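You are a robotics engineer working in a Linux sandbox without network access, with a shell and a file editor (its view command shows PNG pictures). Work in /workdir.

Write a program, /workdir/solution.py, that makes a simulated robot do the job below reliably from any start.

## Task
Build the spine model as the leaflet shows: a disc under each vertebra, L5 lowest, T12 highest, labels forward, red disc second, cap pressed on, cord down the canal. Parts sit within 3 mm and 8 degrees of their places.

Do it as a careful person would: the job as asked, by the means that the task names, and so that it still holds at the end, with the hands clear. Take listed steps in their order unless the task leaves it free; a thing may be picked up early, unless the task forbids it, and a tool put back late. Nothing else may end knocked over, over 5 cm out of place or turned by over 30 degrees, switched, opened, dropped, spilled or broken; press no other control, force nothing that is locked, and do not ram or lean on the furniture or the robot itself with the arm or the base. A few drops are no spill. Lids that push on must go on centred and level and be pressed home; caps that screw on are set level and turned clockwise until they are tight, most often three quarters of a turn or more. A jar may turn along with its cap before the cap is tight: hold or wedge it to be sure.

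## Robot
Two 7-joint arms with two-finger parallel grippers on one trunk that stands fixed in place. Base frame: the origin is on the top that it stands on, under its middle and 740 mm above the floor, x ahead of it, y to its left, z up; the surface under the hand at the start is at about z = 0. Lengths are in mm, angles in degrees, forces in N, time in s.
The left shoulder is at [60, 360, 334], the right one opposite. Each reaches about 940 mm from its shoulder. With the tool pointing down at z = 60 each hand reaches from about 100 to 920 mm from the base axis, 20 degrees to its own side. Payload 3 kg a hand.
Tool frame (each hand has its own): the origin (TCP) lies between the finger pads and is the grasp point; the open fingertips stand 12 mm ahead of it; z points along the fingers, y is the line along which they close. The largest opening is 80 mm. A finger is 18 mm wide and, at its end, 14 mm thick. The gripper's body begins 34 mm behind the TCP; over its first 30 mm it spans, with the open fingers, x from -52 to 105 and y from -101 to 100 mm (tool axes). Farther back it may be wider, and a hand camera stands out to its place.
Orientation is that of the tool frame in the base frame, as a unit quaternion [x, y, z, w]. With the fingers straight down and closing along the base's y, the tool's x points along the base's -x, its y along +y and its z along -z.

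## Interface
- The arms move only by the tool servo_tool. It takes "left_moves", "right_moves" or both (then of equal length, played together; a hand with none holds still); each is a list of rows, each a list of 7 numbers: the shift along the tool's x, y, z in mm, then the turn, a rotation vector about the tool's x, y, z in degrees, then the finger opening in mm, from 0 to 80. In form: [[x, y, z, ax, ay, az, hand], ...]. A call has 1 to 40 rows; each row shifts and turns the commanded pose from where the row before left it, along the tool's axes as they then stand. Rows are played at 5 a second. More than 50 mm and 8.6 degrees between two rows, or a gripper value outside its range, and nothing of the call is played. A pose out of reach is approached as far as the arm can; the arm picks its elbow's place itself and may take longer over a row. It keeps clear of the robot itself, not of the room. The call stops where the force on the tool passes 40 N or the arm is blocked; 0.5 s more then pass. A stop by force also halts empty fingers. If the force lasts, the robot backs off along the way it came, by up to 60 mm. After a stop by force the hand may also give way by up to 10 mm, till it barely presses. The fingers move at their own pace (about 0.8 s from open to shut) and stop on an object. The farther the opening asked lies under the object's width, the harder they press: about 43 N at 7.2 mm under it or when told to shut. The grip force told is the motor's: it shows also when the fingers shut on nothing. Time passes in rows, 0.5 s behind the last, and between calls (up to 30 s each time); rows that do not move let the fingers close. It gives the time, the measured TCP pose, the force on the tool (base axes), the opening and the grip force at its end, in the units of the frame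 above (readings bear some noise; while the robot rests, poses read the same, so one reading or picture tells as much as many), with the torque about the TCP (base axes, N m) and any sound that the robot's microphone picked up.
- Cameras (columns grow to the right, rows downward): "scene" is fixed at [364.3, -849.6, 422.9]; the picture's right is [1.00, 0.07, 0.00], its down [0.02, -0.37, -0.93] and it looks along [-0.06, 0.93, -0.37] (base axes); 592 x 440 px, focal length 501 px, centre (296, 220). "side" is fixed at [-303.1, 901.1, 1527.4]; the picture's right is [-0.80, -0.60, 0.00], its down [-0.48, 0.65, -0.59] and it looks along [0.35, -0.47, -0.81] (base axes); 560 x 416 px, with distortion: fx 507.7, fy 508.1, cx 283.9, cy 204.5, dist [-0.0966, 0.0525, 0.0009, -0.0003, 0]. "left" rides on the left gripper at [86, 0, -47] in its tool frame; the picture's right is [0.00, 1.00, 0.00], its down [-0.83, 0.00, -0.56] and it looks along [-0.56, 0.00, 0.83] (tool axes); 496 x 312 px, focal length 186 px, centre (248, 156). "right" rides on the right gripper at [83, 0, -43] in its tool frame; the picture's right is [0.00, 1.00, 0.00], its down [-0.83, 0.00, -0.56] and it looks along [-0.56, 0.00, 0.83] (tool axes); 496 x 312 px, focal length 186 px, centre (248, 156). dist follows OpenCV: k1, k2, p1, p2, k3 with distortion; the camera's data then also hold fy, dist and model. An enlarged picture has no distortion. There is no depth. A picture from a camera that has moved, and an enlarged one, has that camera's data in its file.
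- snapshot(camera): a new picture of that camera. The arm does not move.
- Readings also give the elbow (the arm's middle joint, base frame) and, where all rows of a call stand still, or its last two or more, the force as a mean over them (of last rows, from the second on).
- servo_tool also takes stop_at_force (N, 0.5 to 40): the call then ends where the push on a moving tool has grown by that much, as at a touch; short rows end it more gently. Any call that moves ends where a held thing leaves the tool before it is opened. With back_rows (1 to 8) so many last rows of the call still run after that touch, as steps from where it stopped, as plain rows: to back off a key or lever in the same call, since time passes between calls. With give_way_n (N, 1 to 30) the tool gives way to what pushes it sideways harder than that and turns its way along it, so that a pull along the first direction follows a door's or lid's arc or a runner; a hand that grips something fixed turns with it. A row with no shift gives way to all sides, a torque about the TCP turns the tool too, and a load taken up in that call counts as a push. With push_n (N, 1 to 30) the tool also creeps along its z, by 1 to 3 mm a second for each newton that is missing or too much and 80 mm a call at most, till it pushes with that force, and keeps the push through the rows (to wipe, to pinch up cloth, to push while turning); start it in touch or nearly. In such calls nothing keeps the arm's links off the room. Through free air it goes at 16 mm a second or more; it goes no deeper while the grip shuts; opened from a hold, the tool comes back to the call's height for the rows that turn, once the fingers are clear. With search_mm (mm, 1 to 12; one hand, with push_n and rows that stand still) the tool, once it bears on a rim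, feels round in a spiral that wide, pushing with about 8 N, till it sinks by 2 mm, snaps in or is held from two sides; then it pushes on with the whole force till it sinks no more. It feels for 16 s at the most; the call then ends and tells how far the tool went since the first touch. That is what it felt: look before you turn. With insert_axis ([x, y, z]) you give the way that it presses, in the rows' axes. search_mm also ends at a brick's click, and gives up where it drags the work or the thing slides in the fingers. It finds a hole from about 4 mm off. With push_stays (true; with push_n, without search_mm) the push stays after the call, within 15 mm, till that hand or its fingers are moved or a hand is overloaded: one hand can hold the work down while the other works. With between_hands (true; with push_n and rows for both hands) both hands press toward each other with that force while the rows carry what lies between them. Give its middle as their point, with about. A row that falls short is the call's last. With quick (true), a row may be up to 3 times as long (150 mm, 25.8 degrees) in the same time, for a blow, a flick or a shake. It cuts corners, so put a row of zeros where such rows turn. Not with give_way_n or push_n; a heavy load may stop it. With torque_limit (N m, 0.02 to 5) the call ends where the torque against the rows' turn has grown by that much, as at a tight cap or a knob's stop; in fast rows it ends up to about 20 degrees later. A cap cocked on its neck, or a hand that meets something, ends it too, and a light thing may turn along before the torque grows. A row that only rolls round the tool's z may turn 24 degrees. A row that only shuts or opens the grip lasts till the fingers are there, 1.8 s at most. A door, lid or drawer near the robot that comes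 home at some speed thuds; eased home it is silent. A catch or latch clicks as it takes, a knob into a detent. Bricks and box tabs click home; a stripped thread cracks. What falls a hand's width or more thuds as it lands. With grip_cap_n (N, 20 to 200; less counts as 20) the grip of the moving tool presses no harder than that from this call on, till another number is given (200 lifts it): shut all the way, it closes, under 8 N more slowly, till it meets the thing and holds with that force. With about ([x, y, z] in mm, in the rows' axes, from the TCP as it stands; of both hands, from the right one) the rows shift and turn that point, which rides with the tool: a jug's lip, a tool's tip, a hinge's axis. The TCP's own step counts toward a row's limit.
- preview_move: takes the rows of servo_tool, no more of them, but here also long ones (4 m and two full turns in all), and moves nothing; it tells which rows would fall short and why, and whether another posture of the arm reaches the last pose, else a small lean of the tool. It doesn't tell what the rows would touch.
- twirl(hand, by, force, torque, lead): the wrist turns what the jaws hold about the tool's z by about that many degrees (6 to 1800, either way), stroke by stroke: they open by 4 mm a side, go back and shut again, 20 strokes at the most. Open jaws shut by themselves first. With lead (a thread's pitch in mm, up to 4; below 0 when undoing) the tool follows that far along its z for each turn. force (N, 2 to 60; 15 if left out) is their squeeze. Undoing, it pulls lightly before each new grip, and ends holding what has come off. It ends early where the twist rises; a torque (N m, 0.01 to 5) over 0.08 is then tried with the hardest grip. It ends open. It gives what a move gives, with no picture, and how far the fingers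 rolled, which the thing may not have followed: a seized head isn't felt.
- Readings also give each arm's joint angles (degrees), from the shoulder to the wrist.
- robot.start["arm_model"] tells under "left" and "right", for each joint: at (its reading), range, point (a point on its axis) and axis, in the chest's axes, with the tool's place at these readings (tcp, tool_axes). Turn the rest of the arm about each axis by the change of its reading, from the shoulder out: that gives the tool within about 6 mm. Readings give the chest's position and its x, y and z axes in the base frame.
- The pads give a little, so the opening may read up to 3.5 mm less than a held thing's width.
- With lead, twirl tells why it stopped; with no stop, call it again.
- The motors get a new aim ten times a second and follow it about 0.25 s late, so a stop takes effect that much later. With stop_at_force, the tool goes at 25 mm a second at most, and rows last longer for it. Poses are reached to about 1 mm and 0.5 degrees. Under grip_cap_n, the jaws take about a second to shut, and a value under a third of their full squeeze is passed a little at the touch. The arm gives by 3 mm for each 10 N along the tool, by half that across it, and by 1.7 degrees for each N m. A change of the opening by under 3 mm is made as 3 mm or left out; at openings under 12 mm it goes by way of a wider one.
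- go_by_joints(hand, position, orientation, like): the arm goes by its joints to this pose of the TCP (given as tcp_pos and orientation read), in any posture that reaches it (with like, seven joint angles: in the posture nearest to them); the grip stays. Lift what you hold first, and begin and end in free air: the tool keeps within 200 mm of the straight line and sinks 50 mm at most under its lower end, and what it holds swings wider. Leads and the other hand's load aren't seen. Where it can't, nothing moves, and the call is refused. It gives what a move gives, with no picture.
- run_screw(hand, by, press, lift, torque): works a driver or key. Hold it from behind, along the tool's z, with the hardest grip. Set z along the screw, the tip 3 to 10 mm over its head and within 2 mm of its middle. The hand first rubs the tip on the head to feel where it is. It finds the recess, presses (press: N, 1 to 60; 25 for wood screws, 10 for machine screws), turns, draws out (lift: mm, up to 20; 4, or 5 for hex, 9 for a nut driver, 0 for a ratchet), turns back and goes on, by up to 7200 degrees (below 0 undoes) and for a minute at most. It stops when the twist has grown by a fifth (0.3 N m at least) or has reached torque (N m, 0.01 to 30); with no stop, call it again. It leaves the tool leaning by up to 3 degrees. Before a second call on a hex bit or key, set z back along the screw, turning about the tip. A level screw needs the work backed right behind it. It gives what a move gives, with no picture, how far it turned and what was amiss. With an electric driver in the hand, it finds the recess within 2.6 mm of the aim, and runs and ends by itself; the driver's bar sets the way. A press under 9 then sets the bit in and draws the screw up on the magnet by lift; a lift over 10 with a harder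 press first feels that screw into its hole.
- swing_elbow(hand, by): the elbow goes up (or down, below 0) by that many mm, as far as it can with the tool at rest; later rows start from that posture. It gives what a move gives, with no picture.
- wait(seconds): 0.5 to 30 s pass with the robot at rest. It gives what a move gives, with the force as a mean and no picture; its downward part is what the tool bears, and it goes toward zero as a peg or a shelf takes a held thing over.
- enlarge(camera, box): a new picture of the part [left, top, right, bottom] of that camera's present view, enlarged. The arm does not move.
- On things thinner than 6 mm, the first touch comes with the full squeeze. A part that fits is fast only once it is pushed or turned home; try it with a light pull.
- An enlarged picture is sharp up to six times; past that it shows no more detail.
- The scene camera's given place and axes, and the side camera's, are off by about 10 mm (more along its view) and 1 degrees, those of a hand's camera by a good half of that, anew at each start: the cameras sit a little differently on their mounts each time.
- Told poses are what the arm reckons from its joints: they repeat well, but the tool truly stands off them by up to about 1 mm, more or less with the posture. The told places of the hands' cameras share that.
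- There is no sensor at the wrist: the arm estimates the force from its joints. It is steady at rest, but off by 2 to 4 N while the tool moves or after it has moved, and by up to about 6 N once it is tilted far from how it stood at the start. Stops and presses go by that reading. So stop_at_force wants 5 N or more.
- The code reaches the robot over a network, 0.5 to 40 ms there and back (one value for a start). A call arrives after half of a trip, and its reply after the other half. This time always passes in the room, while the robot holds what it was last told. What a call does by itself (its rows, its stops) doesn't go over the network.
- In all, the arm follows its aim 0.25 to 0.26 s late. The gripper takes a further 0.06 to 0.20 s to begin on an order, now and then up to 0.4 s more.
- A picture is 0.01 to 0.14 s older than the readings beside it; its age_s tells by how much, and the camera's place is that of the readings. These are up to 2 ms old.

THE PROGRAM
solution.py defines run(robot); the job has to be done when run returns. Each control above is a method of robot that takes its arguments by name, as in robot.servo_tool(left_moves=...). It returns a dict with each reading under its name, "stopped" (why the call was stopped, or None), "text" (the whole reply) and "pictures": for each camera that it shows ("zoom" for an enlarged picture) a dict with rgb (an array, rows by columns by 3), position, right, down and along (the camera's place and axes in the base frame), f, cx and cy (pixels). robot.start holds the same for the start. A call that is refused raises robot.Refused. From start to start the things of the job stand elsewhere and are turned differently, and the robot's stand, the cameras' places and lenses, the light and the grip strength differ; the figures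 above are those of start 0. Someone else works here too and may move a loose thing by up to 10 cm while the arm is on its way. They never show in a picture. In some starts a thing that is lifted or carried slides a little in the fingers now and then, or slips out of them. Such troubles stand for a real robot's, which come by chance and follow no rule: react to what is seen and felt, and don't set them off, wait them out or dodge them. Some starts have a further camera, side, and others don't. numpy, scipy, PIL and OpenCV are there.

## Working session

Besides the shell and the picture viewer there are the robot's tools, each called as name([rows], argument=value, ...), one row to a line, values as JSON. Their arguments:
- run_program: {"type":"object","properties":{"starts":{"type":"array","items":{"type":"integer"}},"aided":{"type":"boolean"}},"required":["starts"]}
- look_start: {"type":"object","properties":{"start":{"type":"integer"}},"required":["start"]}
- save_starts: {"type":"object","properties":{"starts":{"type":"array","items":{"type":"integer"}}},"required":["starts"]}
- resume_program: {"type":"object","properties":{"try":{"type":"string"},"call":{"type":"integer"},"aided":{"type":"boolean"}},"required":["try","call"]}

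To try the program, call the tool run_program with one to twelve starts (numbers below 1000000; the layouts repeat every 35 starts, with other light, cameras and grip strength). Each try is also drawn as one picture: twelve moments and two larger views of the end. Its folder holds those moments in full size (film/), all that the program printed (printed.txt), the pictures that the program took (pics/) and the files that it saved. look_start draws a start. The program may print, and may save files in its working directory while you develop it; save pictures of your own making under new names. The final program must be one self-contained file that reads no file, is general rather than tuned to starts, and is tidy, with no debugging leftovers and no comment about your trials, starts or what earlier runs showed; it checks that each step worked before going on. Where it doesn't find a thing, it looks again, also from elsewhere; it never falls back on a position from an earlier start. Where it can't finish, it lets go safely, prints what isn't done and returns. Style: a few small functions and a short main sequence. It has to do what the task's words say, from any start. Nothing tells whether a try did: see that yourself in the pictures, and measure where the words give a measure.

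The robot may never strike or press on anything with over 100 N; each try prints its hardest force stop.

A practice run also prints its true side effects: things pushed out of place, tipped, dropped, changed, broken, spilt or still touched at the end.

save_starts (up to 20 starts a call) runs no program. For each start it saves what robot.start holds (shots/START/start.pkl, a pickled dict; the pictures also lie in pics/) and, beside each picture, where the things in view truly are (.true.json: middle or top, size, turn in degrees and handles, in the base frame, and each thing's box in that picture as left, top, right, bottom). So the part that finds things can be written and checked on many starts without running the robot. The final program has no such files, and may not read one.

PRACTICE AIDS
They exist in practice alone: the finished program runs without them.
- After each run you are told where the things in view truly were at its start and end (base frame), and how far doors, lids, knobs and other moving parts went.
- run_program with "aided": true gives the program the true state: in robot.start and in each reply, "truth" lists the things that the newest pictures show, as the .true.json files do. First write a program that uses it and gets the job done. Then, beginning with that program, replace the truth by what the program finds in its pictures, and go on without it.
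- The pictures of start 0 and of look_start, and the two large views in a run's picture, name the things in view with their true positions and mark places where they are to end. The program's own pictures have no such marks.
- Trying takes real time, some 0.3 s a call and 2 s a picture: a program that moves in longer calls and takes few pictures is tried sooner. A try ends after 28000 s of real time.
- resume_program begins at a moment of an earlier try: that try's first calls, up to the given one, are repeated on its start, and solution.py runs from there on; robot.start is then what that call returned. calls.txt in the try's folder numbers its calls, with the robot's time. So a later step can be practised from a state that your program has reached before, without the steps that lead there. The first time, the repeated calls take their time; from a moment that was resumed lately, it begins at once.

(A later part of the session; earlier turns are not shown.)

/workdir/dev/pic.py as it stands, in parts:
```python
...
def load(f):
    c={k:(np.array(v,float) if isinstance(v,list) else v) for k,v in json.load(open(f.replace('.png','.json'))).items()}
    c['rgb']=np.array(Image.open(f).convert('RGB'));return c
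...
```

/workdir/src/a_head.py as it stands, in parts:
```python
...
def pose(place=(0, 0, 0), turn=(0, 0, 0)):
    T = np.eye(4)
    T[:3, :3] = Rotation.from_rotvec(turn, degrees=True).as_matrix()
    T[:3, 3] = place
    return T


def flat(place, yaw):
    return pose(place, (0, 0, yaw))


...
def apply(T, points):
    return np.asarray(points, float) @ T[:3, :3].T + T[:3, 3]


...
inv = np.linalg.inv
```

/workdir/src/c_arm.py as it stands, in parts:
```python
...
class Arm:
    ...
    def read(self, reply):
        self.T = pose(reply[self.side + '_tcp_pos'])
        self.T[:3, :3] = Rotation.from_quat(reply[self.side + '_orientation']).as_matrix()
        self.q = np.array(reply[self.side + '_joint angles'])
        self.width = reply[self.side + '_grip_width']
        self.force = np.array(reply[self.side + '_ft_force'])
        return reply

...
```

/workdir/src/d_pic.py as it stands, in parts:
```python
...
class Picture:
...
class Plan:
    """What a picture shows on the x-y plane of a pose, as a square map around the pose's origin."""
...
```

```bash
cd /workdir && cat src/f_job.py dev/main1.py dev/hook.py
```

```text
# ---------------------------------------------------------------- finding and taking

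HOVER = 45
UPRIGHT = pose(turn=(90, 0, 0))


def set_white(arm):
    """Takes the camera's colour cast from the grey table under it."""
    arm.white = 1
    rgb = Plan(arm.picture(), pose(arm.camera(arm.T)[:3, 3] * (1, 1, 0) - (80, 0, 0)), 180, 4).rgb.reshape(-1, 3)
    arm.white = np.median(rgb / rgb[:, 1:2], 0)


def park(arm):
    """Brings the arm home, in a posture that leaves the other arm room at the rod."""
    arm.begin([arm.home()])
    if arm.room.stand is not None:
        q, least = arm.postures([arm.home()])
        q = np.vstack([arm.q, q[least > min(2 * EASY, least.max() - 1)]])
        rod = apply(arm.room.stand, [(0, 0, 250), (0, 0, 550)])
        room = np.minimum((to_segment(arm.chain.balls(q), *rod) - arm.chain.radii).min(1), 190)
        best = np.argmax(room - 0.05 * norm(q - arm.q))
        if room[best] > room[0] + 8:
            arm.jump(arm.home(), q[best])
        note('park', arm.side, room[0], room[best], arm.q)  #D


def find_stand(arm):
    room = arm.room
    for x, y in itertools.product((310, 250, 380), (0, 110, -90)):
        view = tool((x, room.middle + y, FLY_Z + 20), 0, TILT)
        if arm.spare([view]) > 0 and arm.move(view):
            below = arm.camera(view)[:3, 3] * (1, 1, 0)
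            stand = spot_stand(arm.picture(below, 200), below, 220)
            if stand is not None and arm.spare([arm.eye_over(view, stand[:3, 3])]) > 0:
                arm.move(arm.eye_over(view, stand[:3, 3]))
                stand = spot_stand(arm.picture(stand[:3, 3], 110), stand[:3, 3], 60)
            if stand is not None:
                room.stand = stand
                note('stand', stand[:2, 3], bearing(stand[:, 0]))  #D
                return park(arm)
    raise Trouble('the stand is not to be seen')


def find(arm, part):
    """The pose of such a part, looked for tile by tile from high up, first where it was last seen."""
    home = arm.home()
    tray = np.array([300, home[1, 3] - 110 * arm.sign, 15])
    near = arm.room.seen.get(part.name, tray)
    for shift, reach in (((0, 0, 0), 1), ((-30, -200 * arm.sign, 0), 2), ((60, 100 * arm.sign, 0), 2)):
        view = shifted(home, shift)
        arm.begin([view])
        tiles = grid(np.arange(-reach, reach + 1) * 130, np.arange(-reach, reach + 1) * 190, 0).reshape(-1, 3) + tray
        for tile in [near, *sorted(tiles, key=lambda tile: norm(tile - near))]:
            found = [T for T in see(part, arm.picture(tile, 115), tile, 160) if norm((T - arm.room.stand)[:2, 3]) > 30]
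            if found:
                return min(found, key=lambda T: norm(T[:3, 3] - near) // 25)
    raise Trouble(f'{part.name} is not to be seen')


def calibrate(arm, part):
    """Finds how the camera truly sits on the hand, from views of one part from many sides."""
    T, views = find(arm, part), []
    points = part.face(None)[::6, 0]

    def misses(x):
        for picture, _ in views:
            picture.pose = picture.told @ pose(x[:3], x[3:6])
        moved = apply(T @ pose(x[6:9], x[9:]), points)
        return np.concatenate([x / (8, 8, 8, 0.6, 0.6, 0.6, 20, 20, 5, 2, 2, 5)] + [
            np.ravel(picture.pixels(moved) - seen) * picture.pose[2, 3] / picture.f / 0.5 for picture, seen in views])

    x = np.zeros(12)
    for offset, heading, tilt in (((0, -120, 280), 0, TILT), ((0, 120, 280), 0, TILT), ((0, 0, 110), 55, TILT),
                                  ((0, 0, 110), 55, 55), ((20, 0, 100), 0, 10), ((0, 0, 100), -55, 8),
                                  ((0, 0, 110), -55, 55), ((-20, 0, 110), 0, 52), ((0, 0, 60), 0, TILT),
                                  ((60, -50, 60), 0, TILT), ((60, 50, 60), 0, TILT)):
        now = T @ pose(x[6:9], x[9:])
        view = tool(now[:3, 3] + offset, heading, tilt)
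        if arm.spare([view, arm.home()]) > 5 and arm.move(view):
            picture = arm.picture(now[:3, 3], 42)
            for hole in holes(picture, now[:3, 3], 30, now[2, 3]):
                seen, share = fit([picture], shifted(now, (hole - now)[:3, 3]), part.face, (3, 3, 8, 1, 1, 3))
                note('cal', offset, heading, tilt, share)  #D
                if share > part.share:
                    views.append((picture, picture.pixels(apply(seen, points))))
                    x = least_squares(misses, x).x
                    arm.camera_fix = pose(x[:3], x[3:6])
    note('calibrated', arm.side, len(views), x[:6], (T @ pose(x[6:9], x[9:]))[:3, 3], x[9:], misses(x)[12:].std() * 0.5)  #D
    arm.move(arm.home())
    if len(views) < 6:
        raise Trouble(f'the {arm.side} camera has too few views of {part.name}')


def table_route(arm, part, T, grasp):
    """From home by way of a look straight down at the part to the grasp."""
    goal = T @ grasp.pose
    hover = shifted(goal, HOVER * UP)
    return [arm.home(goal), arm.eye_over(hover, apply(T, part.middle)), hover, goal]


def rod_route(arm, part, turn, held):
    """From home by way of a look straight down at the rod to the part's entry and its release."""
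    stand = arm.room.stand
    entry = part.entry(stand, turn) @ inv(held)
    above = shifted(entry, part.headroom * UP)
    look = arm.eye_over(part.out_of_sight(above, held), stand[:3, 3])
    return [arm.home(entry), look, above, entry, shifted(entry, -part.guided * UP)]


def best_turn(arm, part, held):
    """The way round in which the arm most easily mounts the part as it is held, and that ease."""
    eases = {}
    for turn in sorted(part.turns, key=lambda turn: norm(turn_of(inv(arm.T) @ rod_route(arm, part, turn, held)[0]))):
        eases[turn] = arm.ease(rod_route(arm, part, turn, held), at_rod=True)
        if eases[turn] >= EASY:
            break
    return max(eases.items(), key=lambda item: item[1])


def clutter(picture, T, grasp):
    """The share of the place of the worse placed open finger that is taken by something else."""
    goal = T @ grasp.pose
    tips = goal @ pose((-5, 0, 12))
    plan = Plan(picture, flat((*tips[:2, 3], max(tips[2, 3], 12)), bearing(goal[:, 1])), 50, 0.5)
    x, y, _ = np.abs(apply(inv(flat(tips[:3, 3], bearing(goal[:, 1]))), plan.points)).transpose(2, 0, 1)
    finger = (y < 11) & (np.abs(x - grasp.width / 2 - 12) < 8)
    taken = plan.busy() if tips[2, 3] < 13 else plan.tinted()
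    return max(half.sum() for half in np.array_split(taken & finger, 2, 1)) / finger.sum() * 2


def choose_grasp(arm, part, T, picture, failed):
    """The best grasp of the part where it lies, and whether the part can be mounted in it."""
    costs = [grasp.cost + 9 * failed.count(k) + (0 if picture is None else 20 * max(0, clutter(picture, T, grasp) - 0.1))
             for k, grasp in enumerate(part.grasps)]
    best = (-np.inf, None, False)
    for k in np.argsort(costs, kind='stable'):
        grasp = part.grasps[k]
        if EASY - costs[k] - 7 * (not grasp.mounts) <= best[0]:
            continue
        ease = min(EASY, arm.ease(table_route(arm, part, T, grasp)))
        if ease > 0:
            rod_ease = best_turn(arm, part, inv(grasp.pose))[1] if grasp.mounts else -1
            best = max(best, (ease - costs[k] - 7, k, False))
            if rod_ease > 0:
                best = max(best, (ease - costs[k] - max(0, EASY - rod_ease) / 2, k, True))
    if best[1] is None:
        raise Trouble(f'{part.name} is out of reach')
    note('grasp', part.name, T[:3, 3], bearing(T[:, 0]), best, costs[best[1]], describe(part.grasps[best[1]].pose))  #D
    return best[1:]


def look_closely(arm, part, T):
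    """The part that lies near the pose, and the picture that shows it."""
    middle = apply(T, part.middle)
    picture = arm.picture(middle, part.span)
    found = [seen for seen in see(part, picture, middle, 40) if norm(apply(seen, part.middle) - middle) < 20]
    if not found:
        raise Trouble(f'{part.name} is no longer where it was')
    return part.turned_like(found[0], T), picture


def pick(arm, part, T, grasp, picture):
    """Takes the part from the pose at which the camera looks down on it; gives its pose in the tool's frame."""
    arm.move(shifted(T @ grasp.pose, HOVER * UP))
    T, share = fit([picture, arm.picture(apply(T, part.middle), part.radius)], T, part.face, part.play)
    note('pick', T[:3, 3], turn_of(flat((0, 0, 0), -bearing(T[:, 0])) @ T)[:2], bearing(T[:, 0]), share)  #D
    T = part.settled(T)
    goal = T @ grasp.pose
    if share < 0.8 * part.share or not arm.move(shifted(goal, 22 * UP), goal, step=3, stop_at_force=8):
        raise Trouble(f'the fingers did not get down to {part.name}')
    if norm((goal - arm.T)[:3, 3]) > 3:
        raise Trouble(f'the arm fell short of {part.name}')
    held = inv(arm.T) @ T
    arm.grip(0)
    note('grip', arm.width, grasp.width, (arm.T - goal)[:3, 3])  #D
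    if abs(arm.width - grasp.width + 1.5) > 4.5:
        arm.grip(grasp.width + 8)
        raise Trouble(f'the grip on {part.name} is wrong')
    arm.rise(HOVER, step=15)
    arm.load = held
    arm.move(arm.home(goal))
    check_hold(arm, part)


def check_hold(arm, part):
    if arm.width < 3:
        arm.load = None
        raise Trouble(f'{part.name} slipped out of the fingers')


def free_places(arm, radius):
    """Places on the table or the tray with nothing on them, the nearest to the arm's home first."""
    room, picture = arm.room, arm.picture()
    plan = Plan(picture, pose((380, room.middle + 200 * arm.sign, 2)), 400, 2.5)
    clear = ndimage.distance_transform_edt(~plan.busy()) * plan.mm
    places, clear = plan.points[::12, ::12].reshape(-1, 3), clear[::12, ::12].ravel()
    good = (clear > radius) & (np.abs(places[:, 0] - 410) < 140) & (np.abs(places[:, 1] - room.middle) < 450)
    return sorted(places[good], key=lambda place: norm(place - (380, room.middle + 280 * arm.sign, 0)))


def set_down(arm, part, grasp, places):
    """Lays the held part on a free place, turned so that it can be taken from there for mounting."""
    mounting = max((g for g in part.grasps if g.mounts and g.cost < 1.5),
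                   key=lambda g: min(EASY, best_turn(arm, part, inv(g.pose))[1]) - 2 * g.cost)
    yaw = bearing((arm.T @ arm.load)[:, 0])
    for place, turn in itertools.product(places[:60:2], (0, 30, -30, 60, -60, 90, -90, 120, -120, 150, -150, 180)):
        T = flat(place + part.lying * UP, yaw + turn)
        route = table_route(arm, part, T, grasp._replace(pose=inv(arm.load)))
        if arm.ease(table_route(arm, part, T, mounting)) > EASY and arm.ease(route) > EASY / 2:
            break
    else:
        raise Trouble(f'there is no free place to turn {part.name} on')
    note('set down', place, yaw + turn, len(places))  #D
    arm.begin(route)
    arm.move(route[2], shifted(route[3], 10 * UP))
    check_hold(arm, part)
    arm.rise(-14, step=1.5, stop_at_force=6)
    arm.grip(grasp.width + 10)
    arm.load = None
    arm.room.seen[part.name] = place
    arm.move(route[2], route[0])


def take(arm, part, failed):
    """Ends with the part held so that it can be mounted. Grasps that go wrong are added to failed."""
    for _ in range(4):
        T, picture, chosen = find(arm, part), None, None
        places = free_places(arm, part.span - 10)
        for _ in range(4):
            arm.room.seen[part.name] = apply(T, part.middle)
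            k, mounts = choose_grasp(arm, part, T, picture, failed)
            if k == chosen:
                break
            chosen, grasp = k, part.grasps[k]
            route = table_route(arm, part, T, grasp)
            arm.opening = min(80, grasp.width + part.clearance)
            arm.move(arm.home(arm.T))
            arm.begin(route)
            arm.move(route[1])
            T, picture = look_closely(arm, part, T)
        failed.append(chosen)
        pick(arm, part, T, grasp, picture)
        failed.clear()
        if mounts:
            return
        set_down(arm, part, grasp, places)
    raise Trouble(f'{part.name} could not be taken the right way round')


# ---------------------------------------------------------------- mounting

def locate_rod(arm):
    """Measures the stand anew, with the camera straight over the rod."""
    room = arm.room
    for _ in range(3):
        stand = spot_stand(arm.picture(room.stand[:3, 3], 90), room.stand[:3, 3], 40)
        if stand is None:
            raise Trouble('the stand is no longer where it was')
        room.stand = stand
        if norm((arm.camera(arm.T) - stand)[:2, 3]) < 2:
            break
        arm.move(arm.eye_over(arm.T, stand[:3, 3]))
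    top = stand @ pose(ROD_TOP * UP)
    top, share = fit([arm.picture(top[:3, 3], 5)], top, lambda eye: ROD, (2, 2, 3, 0.001, 0.001, 1), (2, 1, 0.4))
    note('rod', stand[:2, 3], bearing(stand[:, 0]), (inv(stand) @ top)[:3, 3], turn_of(inv(stand) @ top)[2], share)  #D
    if share > 0.5:
        room.stand = flat(top[:3, 3] * (1, 1, 0), bearing(top[:, 0]))


def measure_load(arm, part):
    """Measures how the part lies in the fingers."""
    check_hold(arm, part)
    T = arm.T @ arm.load
    picture = arm.picture(apply(T, part.middle), part.radius)
    seen, share = fit([picture], T, part.outline, (2, 2, 1, 2, 2, 5), (3, 1.5, 0.7))
    note('load', (inv(T) @ seen)[:3, 3], turn_of(inv(T) @ seen), share, arm.width)  #D
    arm.load = inv(arm.T) @ seen


def line_up(arm, goal):
    """Comes down to the goal in steps that take out the arm's sideways error."""
    arm.move(shifted(goal, 6 * UP))
    for height in (3, 0, 0, 0):
        miss = (shifted(goal, height * UP) - arm.T)[:3, 3]
        if norm(miss[:2]) > 0.3 or abs(miss[2]) > 1:
            arm.move(shifted(arm.T, miss * (0.6, 0.6, 1)))


def thread(arm, part):
    """Brings the held part over the rod, feels it onto it, leads it down and lets it go."""
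    turn = best_turn(arm, part, arm.load)[0]
    route = rod_route(arm, part, turn, arm.load)
    arm.begin(route, at_rod=True)
    arm.move(route[1])
    check_hold(arm, part)
    locate_rod(arm)
    arm.move(rod_route(arm, part, turn, arm.load)[2])
    measure_load(arm, part)
    _, _, above, entry, _ = rod_route(arm, part, turn, arm.load)
    line_up(arm, shifted(entry, 4 * UP))
    note('lined up', (arm.T - entry)[:3, 3], turn_of(arm.T @ inv(entry)))  #D
    arm.rows([[0] * 6] * 2, push_n=5, search_mm=3, insert_axis=(-arm.T[2, :3]).tolist())
    note('sunk', (arm.T - entry)[:3, 3], arm.force, arm.width)  #D
    arm.grip(arm.width + 12)
    arm.load = None
    arm.move(shifted(arm.T, (above - arm.T)[2, 3] * UP), step=20)
    arm.picture(apply(arm.room.stand, (0, 0, part.top)), 75)  #D
    arm.move(route[0])


def stack():
    parts, top = [], SACRUM_TOP
    for name, colour in LEVELS.items():
        disc = Disc('the red disc', 'red') if name == 'L4' else Disc('a blue disc', 'sky')
        for part in (disc, Vertebra(name, colour)):
            part.top = top = top + part.height
            parts.append(part)
    return parts
def run(robot):
    room=Room();L,R=Arm(robot,'left',room),Arm(robot,'right',room);L.other=R;R.other=L;arms=dict(left=L,right=R)
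    for A in (R,L): A.move(shifted(A.T,(-20,0,FLY_Z-A.T[2,3])),A.home());set_white(A)
    find_stand(L);room.middle=room.stand[1,3];park(R);park(L)
    room.leaflet=spot_leaflet(L.picture(),room.middle);note('leaflet',room.leaflet[:2,3],bearing(room.leaflet[:,0]))
    parts=stack()
    for A in (R,L): set_white(A)
    calibrate(R,parts[2]);park(R);calibrate(L,parts[1]);park(L)
    for part in parts:
        A=arms[part.side];note('==',part.name)
        take(A,part,[]);thread(A,part);park(A)
# ---- dev hook
import time as _time, traceback as _tb
np.set_printoptions(precision=2, suppress=True, linewidth=200)
_log = open('log.txt', 'w'); _state = dict(n=0, t=0, truth=None)
def note(*a):
    print(f"[{_state['n']} {_state['t']:.0f}s]", *[round(float(v), 2) if isinstance(v, (float, np.floating)) else
          tuple(round(float(u), 1) for u in v) if isinstance(v, tuple) else v for v in a], file=_log, flush=True)
def describe(G):
    return f'y{G[1, 3]:.0f} h{bearing(-G[:, 0]):.0f} t{180 - lean(G):.0f}'
class _Robot:
    def __init__(s, r): s.r = r; s.start = r.start; s.Refused = r.Refused
    def __getattr__(s, name):
        def call(**k):
            try: out = getattr(s.r, name)(**k)
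            except s.Refused as e:
                _state['n'] += 1; note('REFUSED', name, str(e)[:150]); raise
            _state['n'] += 1; _state['t'] = out.get('t', _state['t']); _state['truth'] = out.get('truth', _state['truth'])
            extra = [l for l in out['text'].split('\n') if 'heard' in l or 'search' in l.lower() or 'touch' in l.lower()]
            if out.get('stopped') or extra: note('  !', name, out.get('stopped'), *[e[:260] for e in extra])
            return out
        return call
_run = run
def run(robot):
    t0 = _time.process_time()
    try: _run(_Robot(robot))
    except Exception: _tb.print_exc(); note(_tb.format_exc())
    note('cpu', _time.process_time() - t0)
```

```bash
cd /workdir && ls runs/013_start0 runs/013_start0/pics | head -120; ls runs; cat dev/grid.py; sed -n 85,110p runs/013_start0/calls.txt | cut -c1-220
```

```text
runs/013_start0:
calls.txt
film
film.png
log.txt
pics
printed.txt
solution.py

runs/013_start0/pics:
000_left.json
000_left.png
000_right.json
000_right.png
000_scene.json
000_scene.png
000_side.json
000_side.png
002_right.json
002_right.png
004_left.json
004_left.png
007_zoom.json
007_zoom.png
009_zoom.json
009_zoom.png
014_left.json
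014_left.png
015_right.json
015_right.png
016_left.json
016_left.png
018_zoom.json
018_zoom.png
019_zoom.json
019_zoom.png
020_zoom.json
020_zoom.png
021_zoom.json
021_zoom.png
022_zoom.json
022_zoom.png
023_zoom.json
023_zoom.png
025_zoom.json
025_zoom.png
028_zoom.json
028_zoom.png
030_zoom.json
030_zoom.png
032_zoom.json
032_zoom.png
035_zoom.json
035_zoom.png
037_zoom.json
037_zoom.png
039_zoom.json
039_zoom.png
042_zoom.json
042_zoom.png
044_zoom.json
044_zoom.png
046_zoom.json
046_zoom.png
051_zoom.json
051_zoom.png
053_zoom.json
053_zoom.png
056_zoom.json
056_zoom.png
058_zoom.json
058_zoom.png
060_zoom.json
060_zoom.png
063_zoom.json
063_zoom.png
065_zoom.json
065_zoom.png
067_zoom.json
067_zoom.png
070_zoom.json
070_zoom.png
072_zoom.json
072_zoom.png
074_zoom.json
074_zoom.png
079_zoom.json
079_zoom.png
080_right.json
080_right.png
085_zoom.json
085_zoom.png
090_zoom.json
090_zoom.png
092_zoom.json
092_zoom.png
101_zoom.json
101_zoom.png
103_zoom.json
103_zoom.png
105_zoom.json
105_zoom.png
108_zoom.json
108_zoom.png
110_zoom.json
110_zoom.png
120_zoom.json
120_zoom.png
125_zoom.json
125_zoom.png
126_left.json
126_left.png
130_zoom.json
130_zoom.png
133_zoom.json
133_zoom.png
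141_zoom.json
141_zoom.png
143_zoom.json
143_zoom.png
002_start1
004_start11
005_start0
006_start0
007_start0
008_start0
009_start0
010_start1
010_start31
010_start32
010_start5
010_start6
010_start8
011_start13
011_start16
011_start2
011_start27
011_start34
012_start2
012_start27
012_start28
013_start0
import sys
from PIL import Image
out=sys.argv[1]; n=int(sys.argv[2]); sc=float(sys.argv[3]); fs=sys.argv[4:]
ims=[Image.open(f).convert('RGB') for f in fs]
w=max(i.width for i in ims);h=max(i.height for i in ims)
W=Image.new('RGB',(w*n,h*((len(ims)+n-1)//n)))
for i,im in enumerate(ims): W.paste(im,(w*(i%n),h*(i//n)))
if sc!=1: W=W.resize((int(W.width*sc),int(W.height*sc)),Image.LANCZOS)
W.save(out)
85 89.3 s servo_tool
86 92.4 s servo_tool
87 92.4 s enlarge
88 93.2 s servo_tool
89 93.2 s enlarge
90 94.0 s servo_tool
91 94.0 s enlarge
92 94.8 s servo_tool
93 94.8 s enlarge
94 95.7 s servo_tool
95 95.7 s enlarge
96 96.4 s servo_tool
97 97.2 s servo_tool
98 97.9 s servo_tool
99 98.6 s servo_tool
100 99.3 s servo_tool
101 116.4 s servo_tool
102 117.7 s servo_tool
103 118.5 s servo_tool
104 118.5 s enlarge
105 121.9 s servo_tool
106 124.1 s servo_tool
107 124.9 s servo_tool
108 124.9 s enlarge
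109 125.0 s snapshot
110 126.3 s servo_tool
```

View /workdir/start0/pics/000_scene.png

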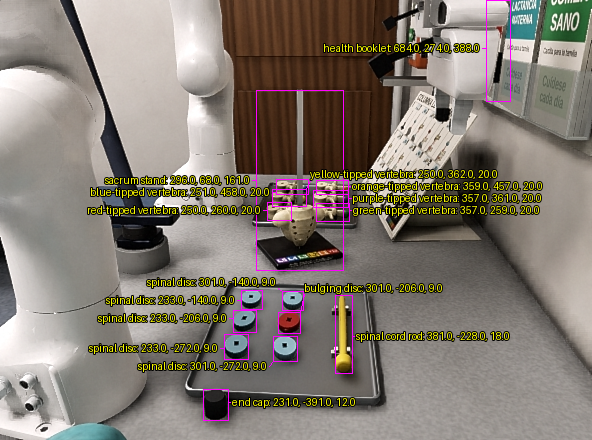

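```bash
cd /workdir && ls runs/013_start0/pics/*.png | sed -n 48,100p | xargs -n1 basename | tr '\n' ' '; P=runs/013_start0/pics; rm -f pics/a.png; python3 dev/grid.py pics/a.png 3 0.8 $P/101_zoom.png $P/103_zoom.png $P/105_zoom.png $P/108_zoom.png $P/110_zoom.png $P/120_zoom.png $P/141_zoom.png $P/143_zoom.png $(ls $P/*.png | sed -n 57,60p)
```

```text
110_zoom.png 120_zoom.png 125_zoom.png 126_left.png 130_zoom.png 133_zoom.png 141_zoom.png 143_zoom.png 145_zoom.png 146_zoom.png 149_zoom.png 159_zoom.png 164_zoom.png 165_right.png 169_zoom.png 174_zoom.png 179_zoom.png 183_zoom.png 185_zoom.png 193_zoom.png 195_zoom.png 196_zoom.png 199_zoom.png 207_zoom.png 211_zoom.png 212_left.png 217_zoom.png 219_zoom.png 
```

View /workdir/pics/a.png

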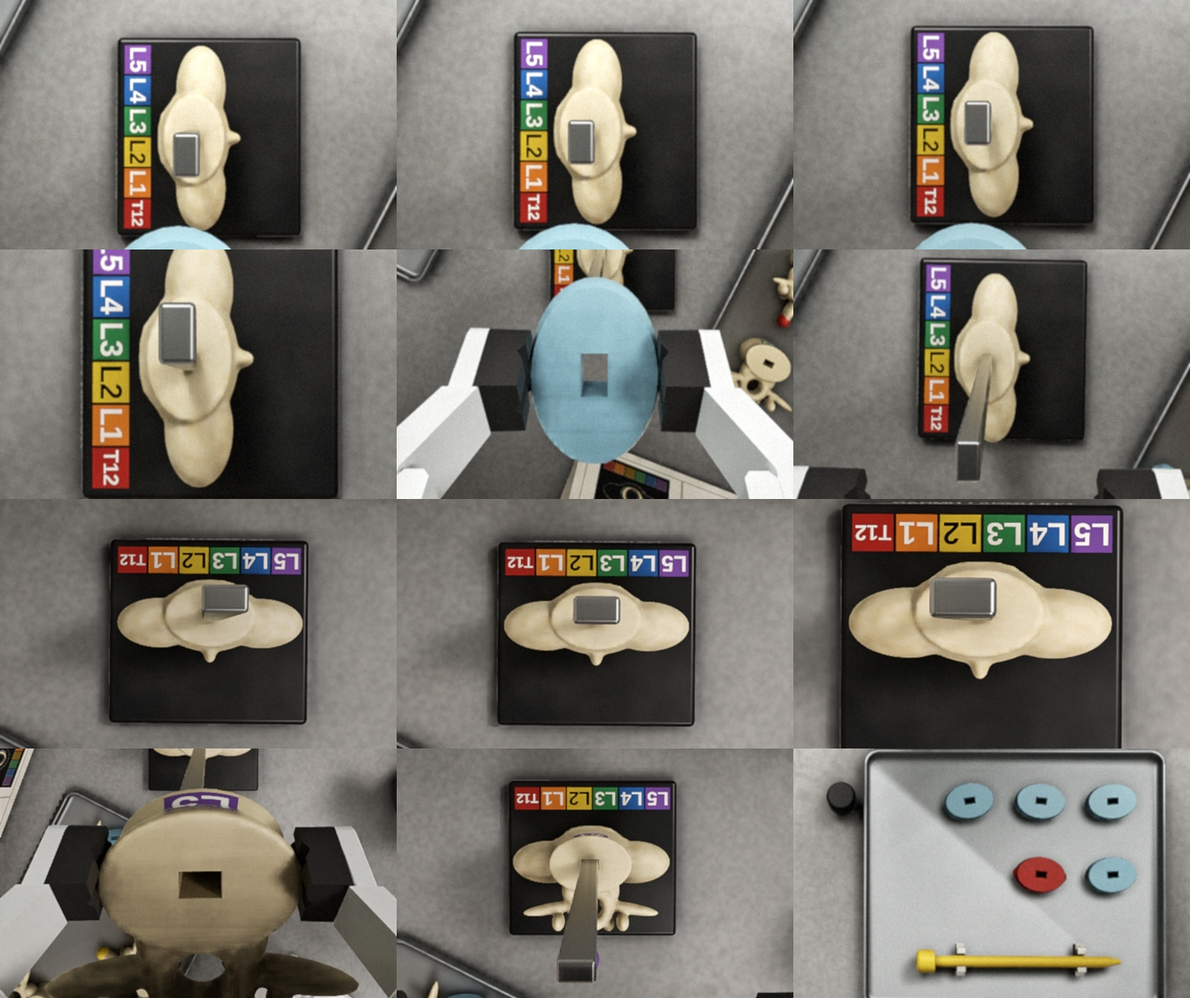

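```bash
cd /workdir && cat dev/pic.py dev/data.py; cat > dev/t1.py <<'EOF'
import sys,json; sys.path.insert(0,'dev')
exec(''.join(open(f'src/{n}').read() for n in ('a_head.py','b_chain.py','c_arm.py','d_pic.py','e_parts.py')))
from PIL import Image
def P(run,n,fix):
    d=json.load(open(f'runs/{run}/pics/{n}.json'));d['rgb']=np.array(Image.open(f'runs/{run}/pics/{n}.png').convert('RGB'))
    return Picture(d,fix)
R=pose((4.28,3.36,-19.06),(0.71,-0.09,-0.11));L=pose((1.45,0.46,-1.26),(-0.41,-0.07,-0.19))
S=flat((300.5,59.1,0),26.7)
ims=[]
for n,f in (('105',R),('108',R),('143',L),('145',L),('185',R),('193',R),('195',R)):
    p=P('013_start0',n+'_zoom',f);print(n,apply(inv(S),p.pose[:3,3]))
    a=Plan(p,S@pose((0,0,321)),10,0.05).rgb[:400,:400]
    b=Plan(p,S@pose((0,0,12)),80,0.4).rgb[:400,:400]
    for im,s in ((a,20),(b,25)):
        im[::s,::s]=(255,0,255);im[200,::4]=(0,255,0);im[::4,200]=(0,255,0)
    ims.append(np.vstack([a[::-1],b[::-1]]))
Image.fromarray(np.hstack([ims[i] for i in (0,2,5,6)]).clip(0,255).astype(np.uint8)).save('pics/a.png')
EOF
rm -f pics/a.png; python3 dev/t1.py
```

```text
import json,numpy as np,cv2
from PIL import Image
def load(f):
    c={k:(np.array(v,float) if isinstance(v,list) else v) for k,v in json.load(open(f.replace('.png','.json'))).items()}
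    c['rgb']=np.array(Image.open(f).convert('RGB'));return c
def proj(c,P):
    d=np.asarray(P,float)-c['position'];z=d@c['along']
    return np.stack([c['cx']+c['f']*(d@c['right'])/z,c['cy']+c['f']*(d@c['down'])/z],-1)
def rect(c,O,U,V,half,res,grid=10):
    n=int(2*half/res);g=(np.arange(n)+.5)*res-half
    P=np.array(O,float)+g[None,:,None]*np.array(U,float)+g[:,None,None]*np.array(V,float)
    uv=(proj(c,P)-.5).astype(np.float32)
    im=cv2.remap(c['rgb'],uv[...,0],uv[...,1],cv2.INTER_CUBIC)
    if grid:
        o=im.copy()
        for v in np.arange(-(half//grid)*grid,half,grid):
            k=int((v+half)/res);col=(255,0,255) if abs(v)<1e-6 else (0,255,0)
            cv2.line(o,(k,0),(k,n),col);cv2.line(o,(0,k),(n,k),col)
        im=cv2.addWeighted(im,.7,o,.3,0)
    return im
def sheet(ims,n,out='pics/a.png'):
    ims=[np.dstack([i]*3) if i.ndim==2 else i for i in ims]
    w=max(i.shape[1] for i in ims);h=max(i.shape[0] for i in ims)
    W=np.zeros((h*((len(ims)+n-1)//n),w*n,3),np.uint8)
    for k,i in enumerate(ims): W[h*(k//n):h*(k//n)+i.shape[0],w*(k%n):w*(k%n)+i.shape[1]]=i
    Image.fromarray(W).save(out)
def uv(y):
    a=np.radians(y);return np.array([np.cos(a),np.sin(a),0]),np.array([np.sin(a),-np.cos(a),0])
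import pickle,glob,sys,numpy as np,cv2
sys.path.insert(0,'dev')
from pic import sheet
exec(''.join(open(f).read() for f in sorted(glob.glob('src/[a-e]_*.py'))))
np.set_printoptions(precision=2,suppress=True,linewidth=220)
DATA={int(f.split('start')[1].split('/')[0]):pickle.load(open(f,'rb')) for f in sorted(glob.glob('runs/01[01]_*/data.pkl'))}
def white(d,side):
    rgb=d[side]['rgb'][:200,100:400]+1.;return np.median((rgb/rgb[...,1:2]).reshape(-1,3),0)
def side_of(k): return 'left' if 'vert' in k or 'sacr' in k or 'left' in k else 'right'
def pic(s,k): return Picture(DATA[s][k],white=white(DATA[s],side_of(k)))
def u8(a): return np.clip(a,0,255).astype(np.uint8)
D2={int(f.split('start')[1].split('/')[0]):pickle.load(open(f,'rb')) for f in sorted(glob.glob('runs/012_*/data.pkl'))}
def pic2(s,k): return Picture(D2[s][k],white=white(D2[s],D2[s][k]['side']))
105 [ -0.63546289   4.14961626 462.79151827]
108 [  5.1121732    4.03568854 463.09755458]
143 [ -1.18188393   2.77201477 453.45806765]
145 [ -5.20280618   3.45324214 453.06051981]
185 [-145.01921617 -268.77957056  167.29715595]
193 [ -6.19197307   4.03541564 459.59186113]
195 [ -0.54788225   3.20479034 459.89265586]
```

View /workdir/pics/a.png

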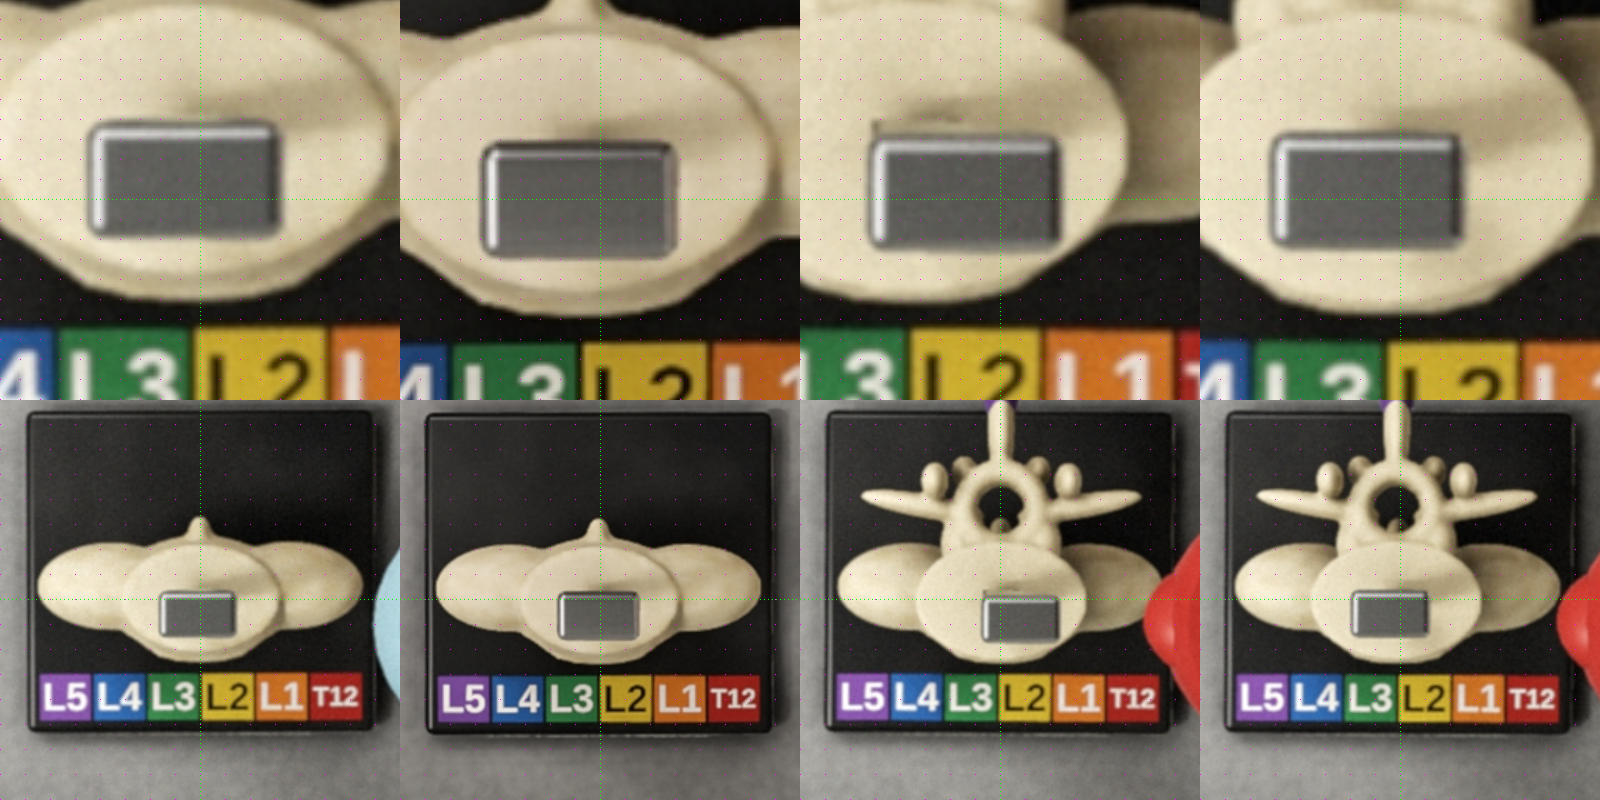

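```bash
cd /workdir && ls pics | head -40; python3 - <<'EOF'
import json
for t in json.load(open('shots/0/pics/000_scene.true.json'))[:40] if isinstance(json.load(open('shots/0/pics/000_scene.true.json')),list) else json.load(open('shots/0/pics/000_scene.true.json')).items(): print(str(t)[:260])
EOF
ls runs/002_start1/pics | head -30
```

```text
a.png
m0.png
m1.png
m2.png
('time_s', 0.0)
('things', [{'name': 'sacrum stand', 'centre': [296.0, 68.0, 161.0], 'size': [140.0, 130.0, 321.0], 'yaw': 27.0, 'tilt': 0, 'foot_top_z': [0.0, 321.0], 'box': [256, 90, 343, 270]}, {'name': 'spinal disc', 'centre': [233.0, -272.0, 9.0], 'size': [46.0, 33.0, 10
000_left.json
000_left.png
000_right.json
000_right.png
000_scene.json
000_scene.png
000_side.json
000_side.png
```

```bash
cd /workdir && python3 - <<'EOF'
import json
for t in json.load(open('shots/0/pics/000_scene.true.json'))['things']:
    if any(k in t['name'] for k in ('bulg','cap','cord','purple')): print(t)
EOF
rm -f pics/a.png; python3 dev/grid.py pics/a.png 2 1.5 runs/013_start0/pics/014_left.png start0/pics/000_left.png runs/013_start0/pics/185_zoom.png runs/013_start0/pics/199_zoom.png
```

```text
{'name': 'purple-tipped vertebra', 'centre': [357.0, 361.0, 20.0], 'size': [86.0, 87.0, 31.0], 'yaw': -85.0, 'tilt': 0, 'foot_top_z': [4.0, 35.0], 'box': [313, 190, 348, 207]}
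{'name': 'bulging disc', 'centre': [301.0, -206.0, 9.0], 'size': [46.0, 33.0, 10.0], 'yaw': -96.0, 'tilt': 0, 'foot_top_z': [4.0, 14.0], 'box': [278, 312, 300, 333]}
{'name': 'spinal cord rod', 'centre': [381.0, -228.0, 18.0], 'size': [21.0, 21.0, 186.0], 'yaw': 180.0, 'tilt': 90, 'foot_top_z': [5.0, 31.0], 'box': [335, 295, 352, 373]}
{'name': 'end cap', 'centre': [231.0, -391.0, 12.0], 'size': [27.0, 27.0, 24.0], 'yaw': -87.0, 'tilt': 0, 'foot_top_z': [0.0, 24.0], 'box': [203, 389, 228, 420]}
```

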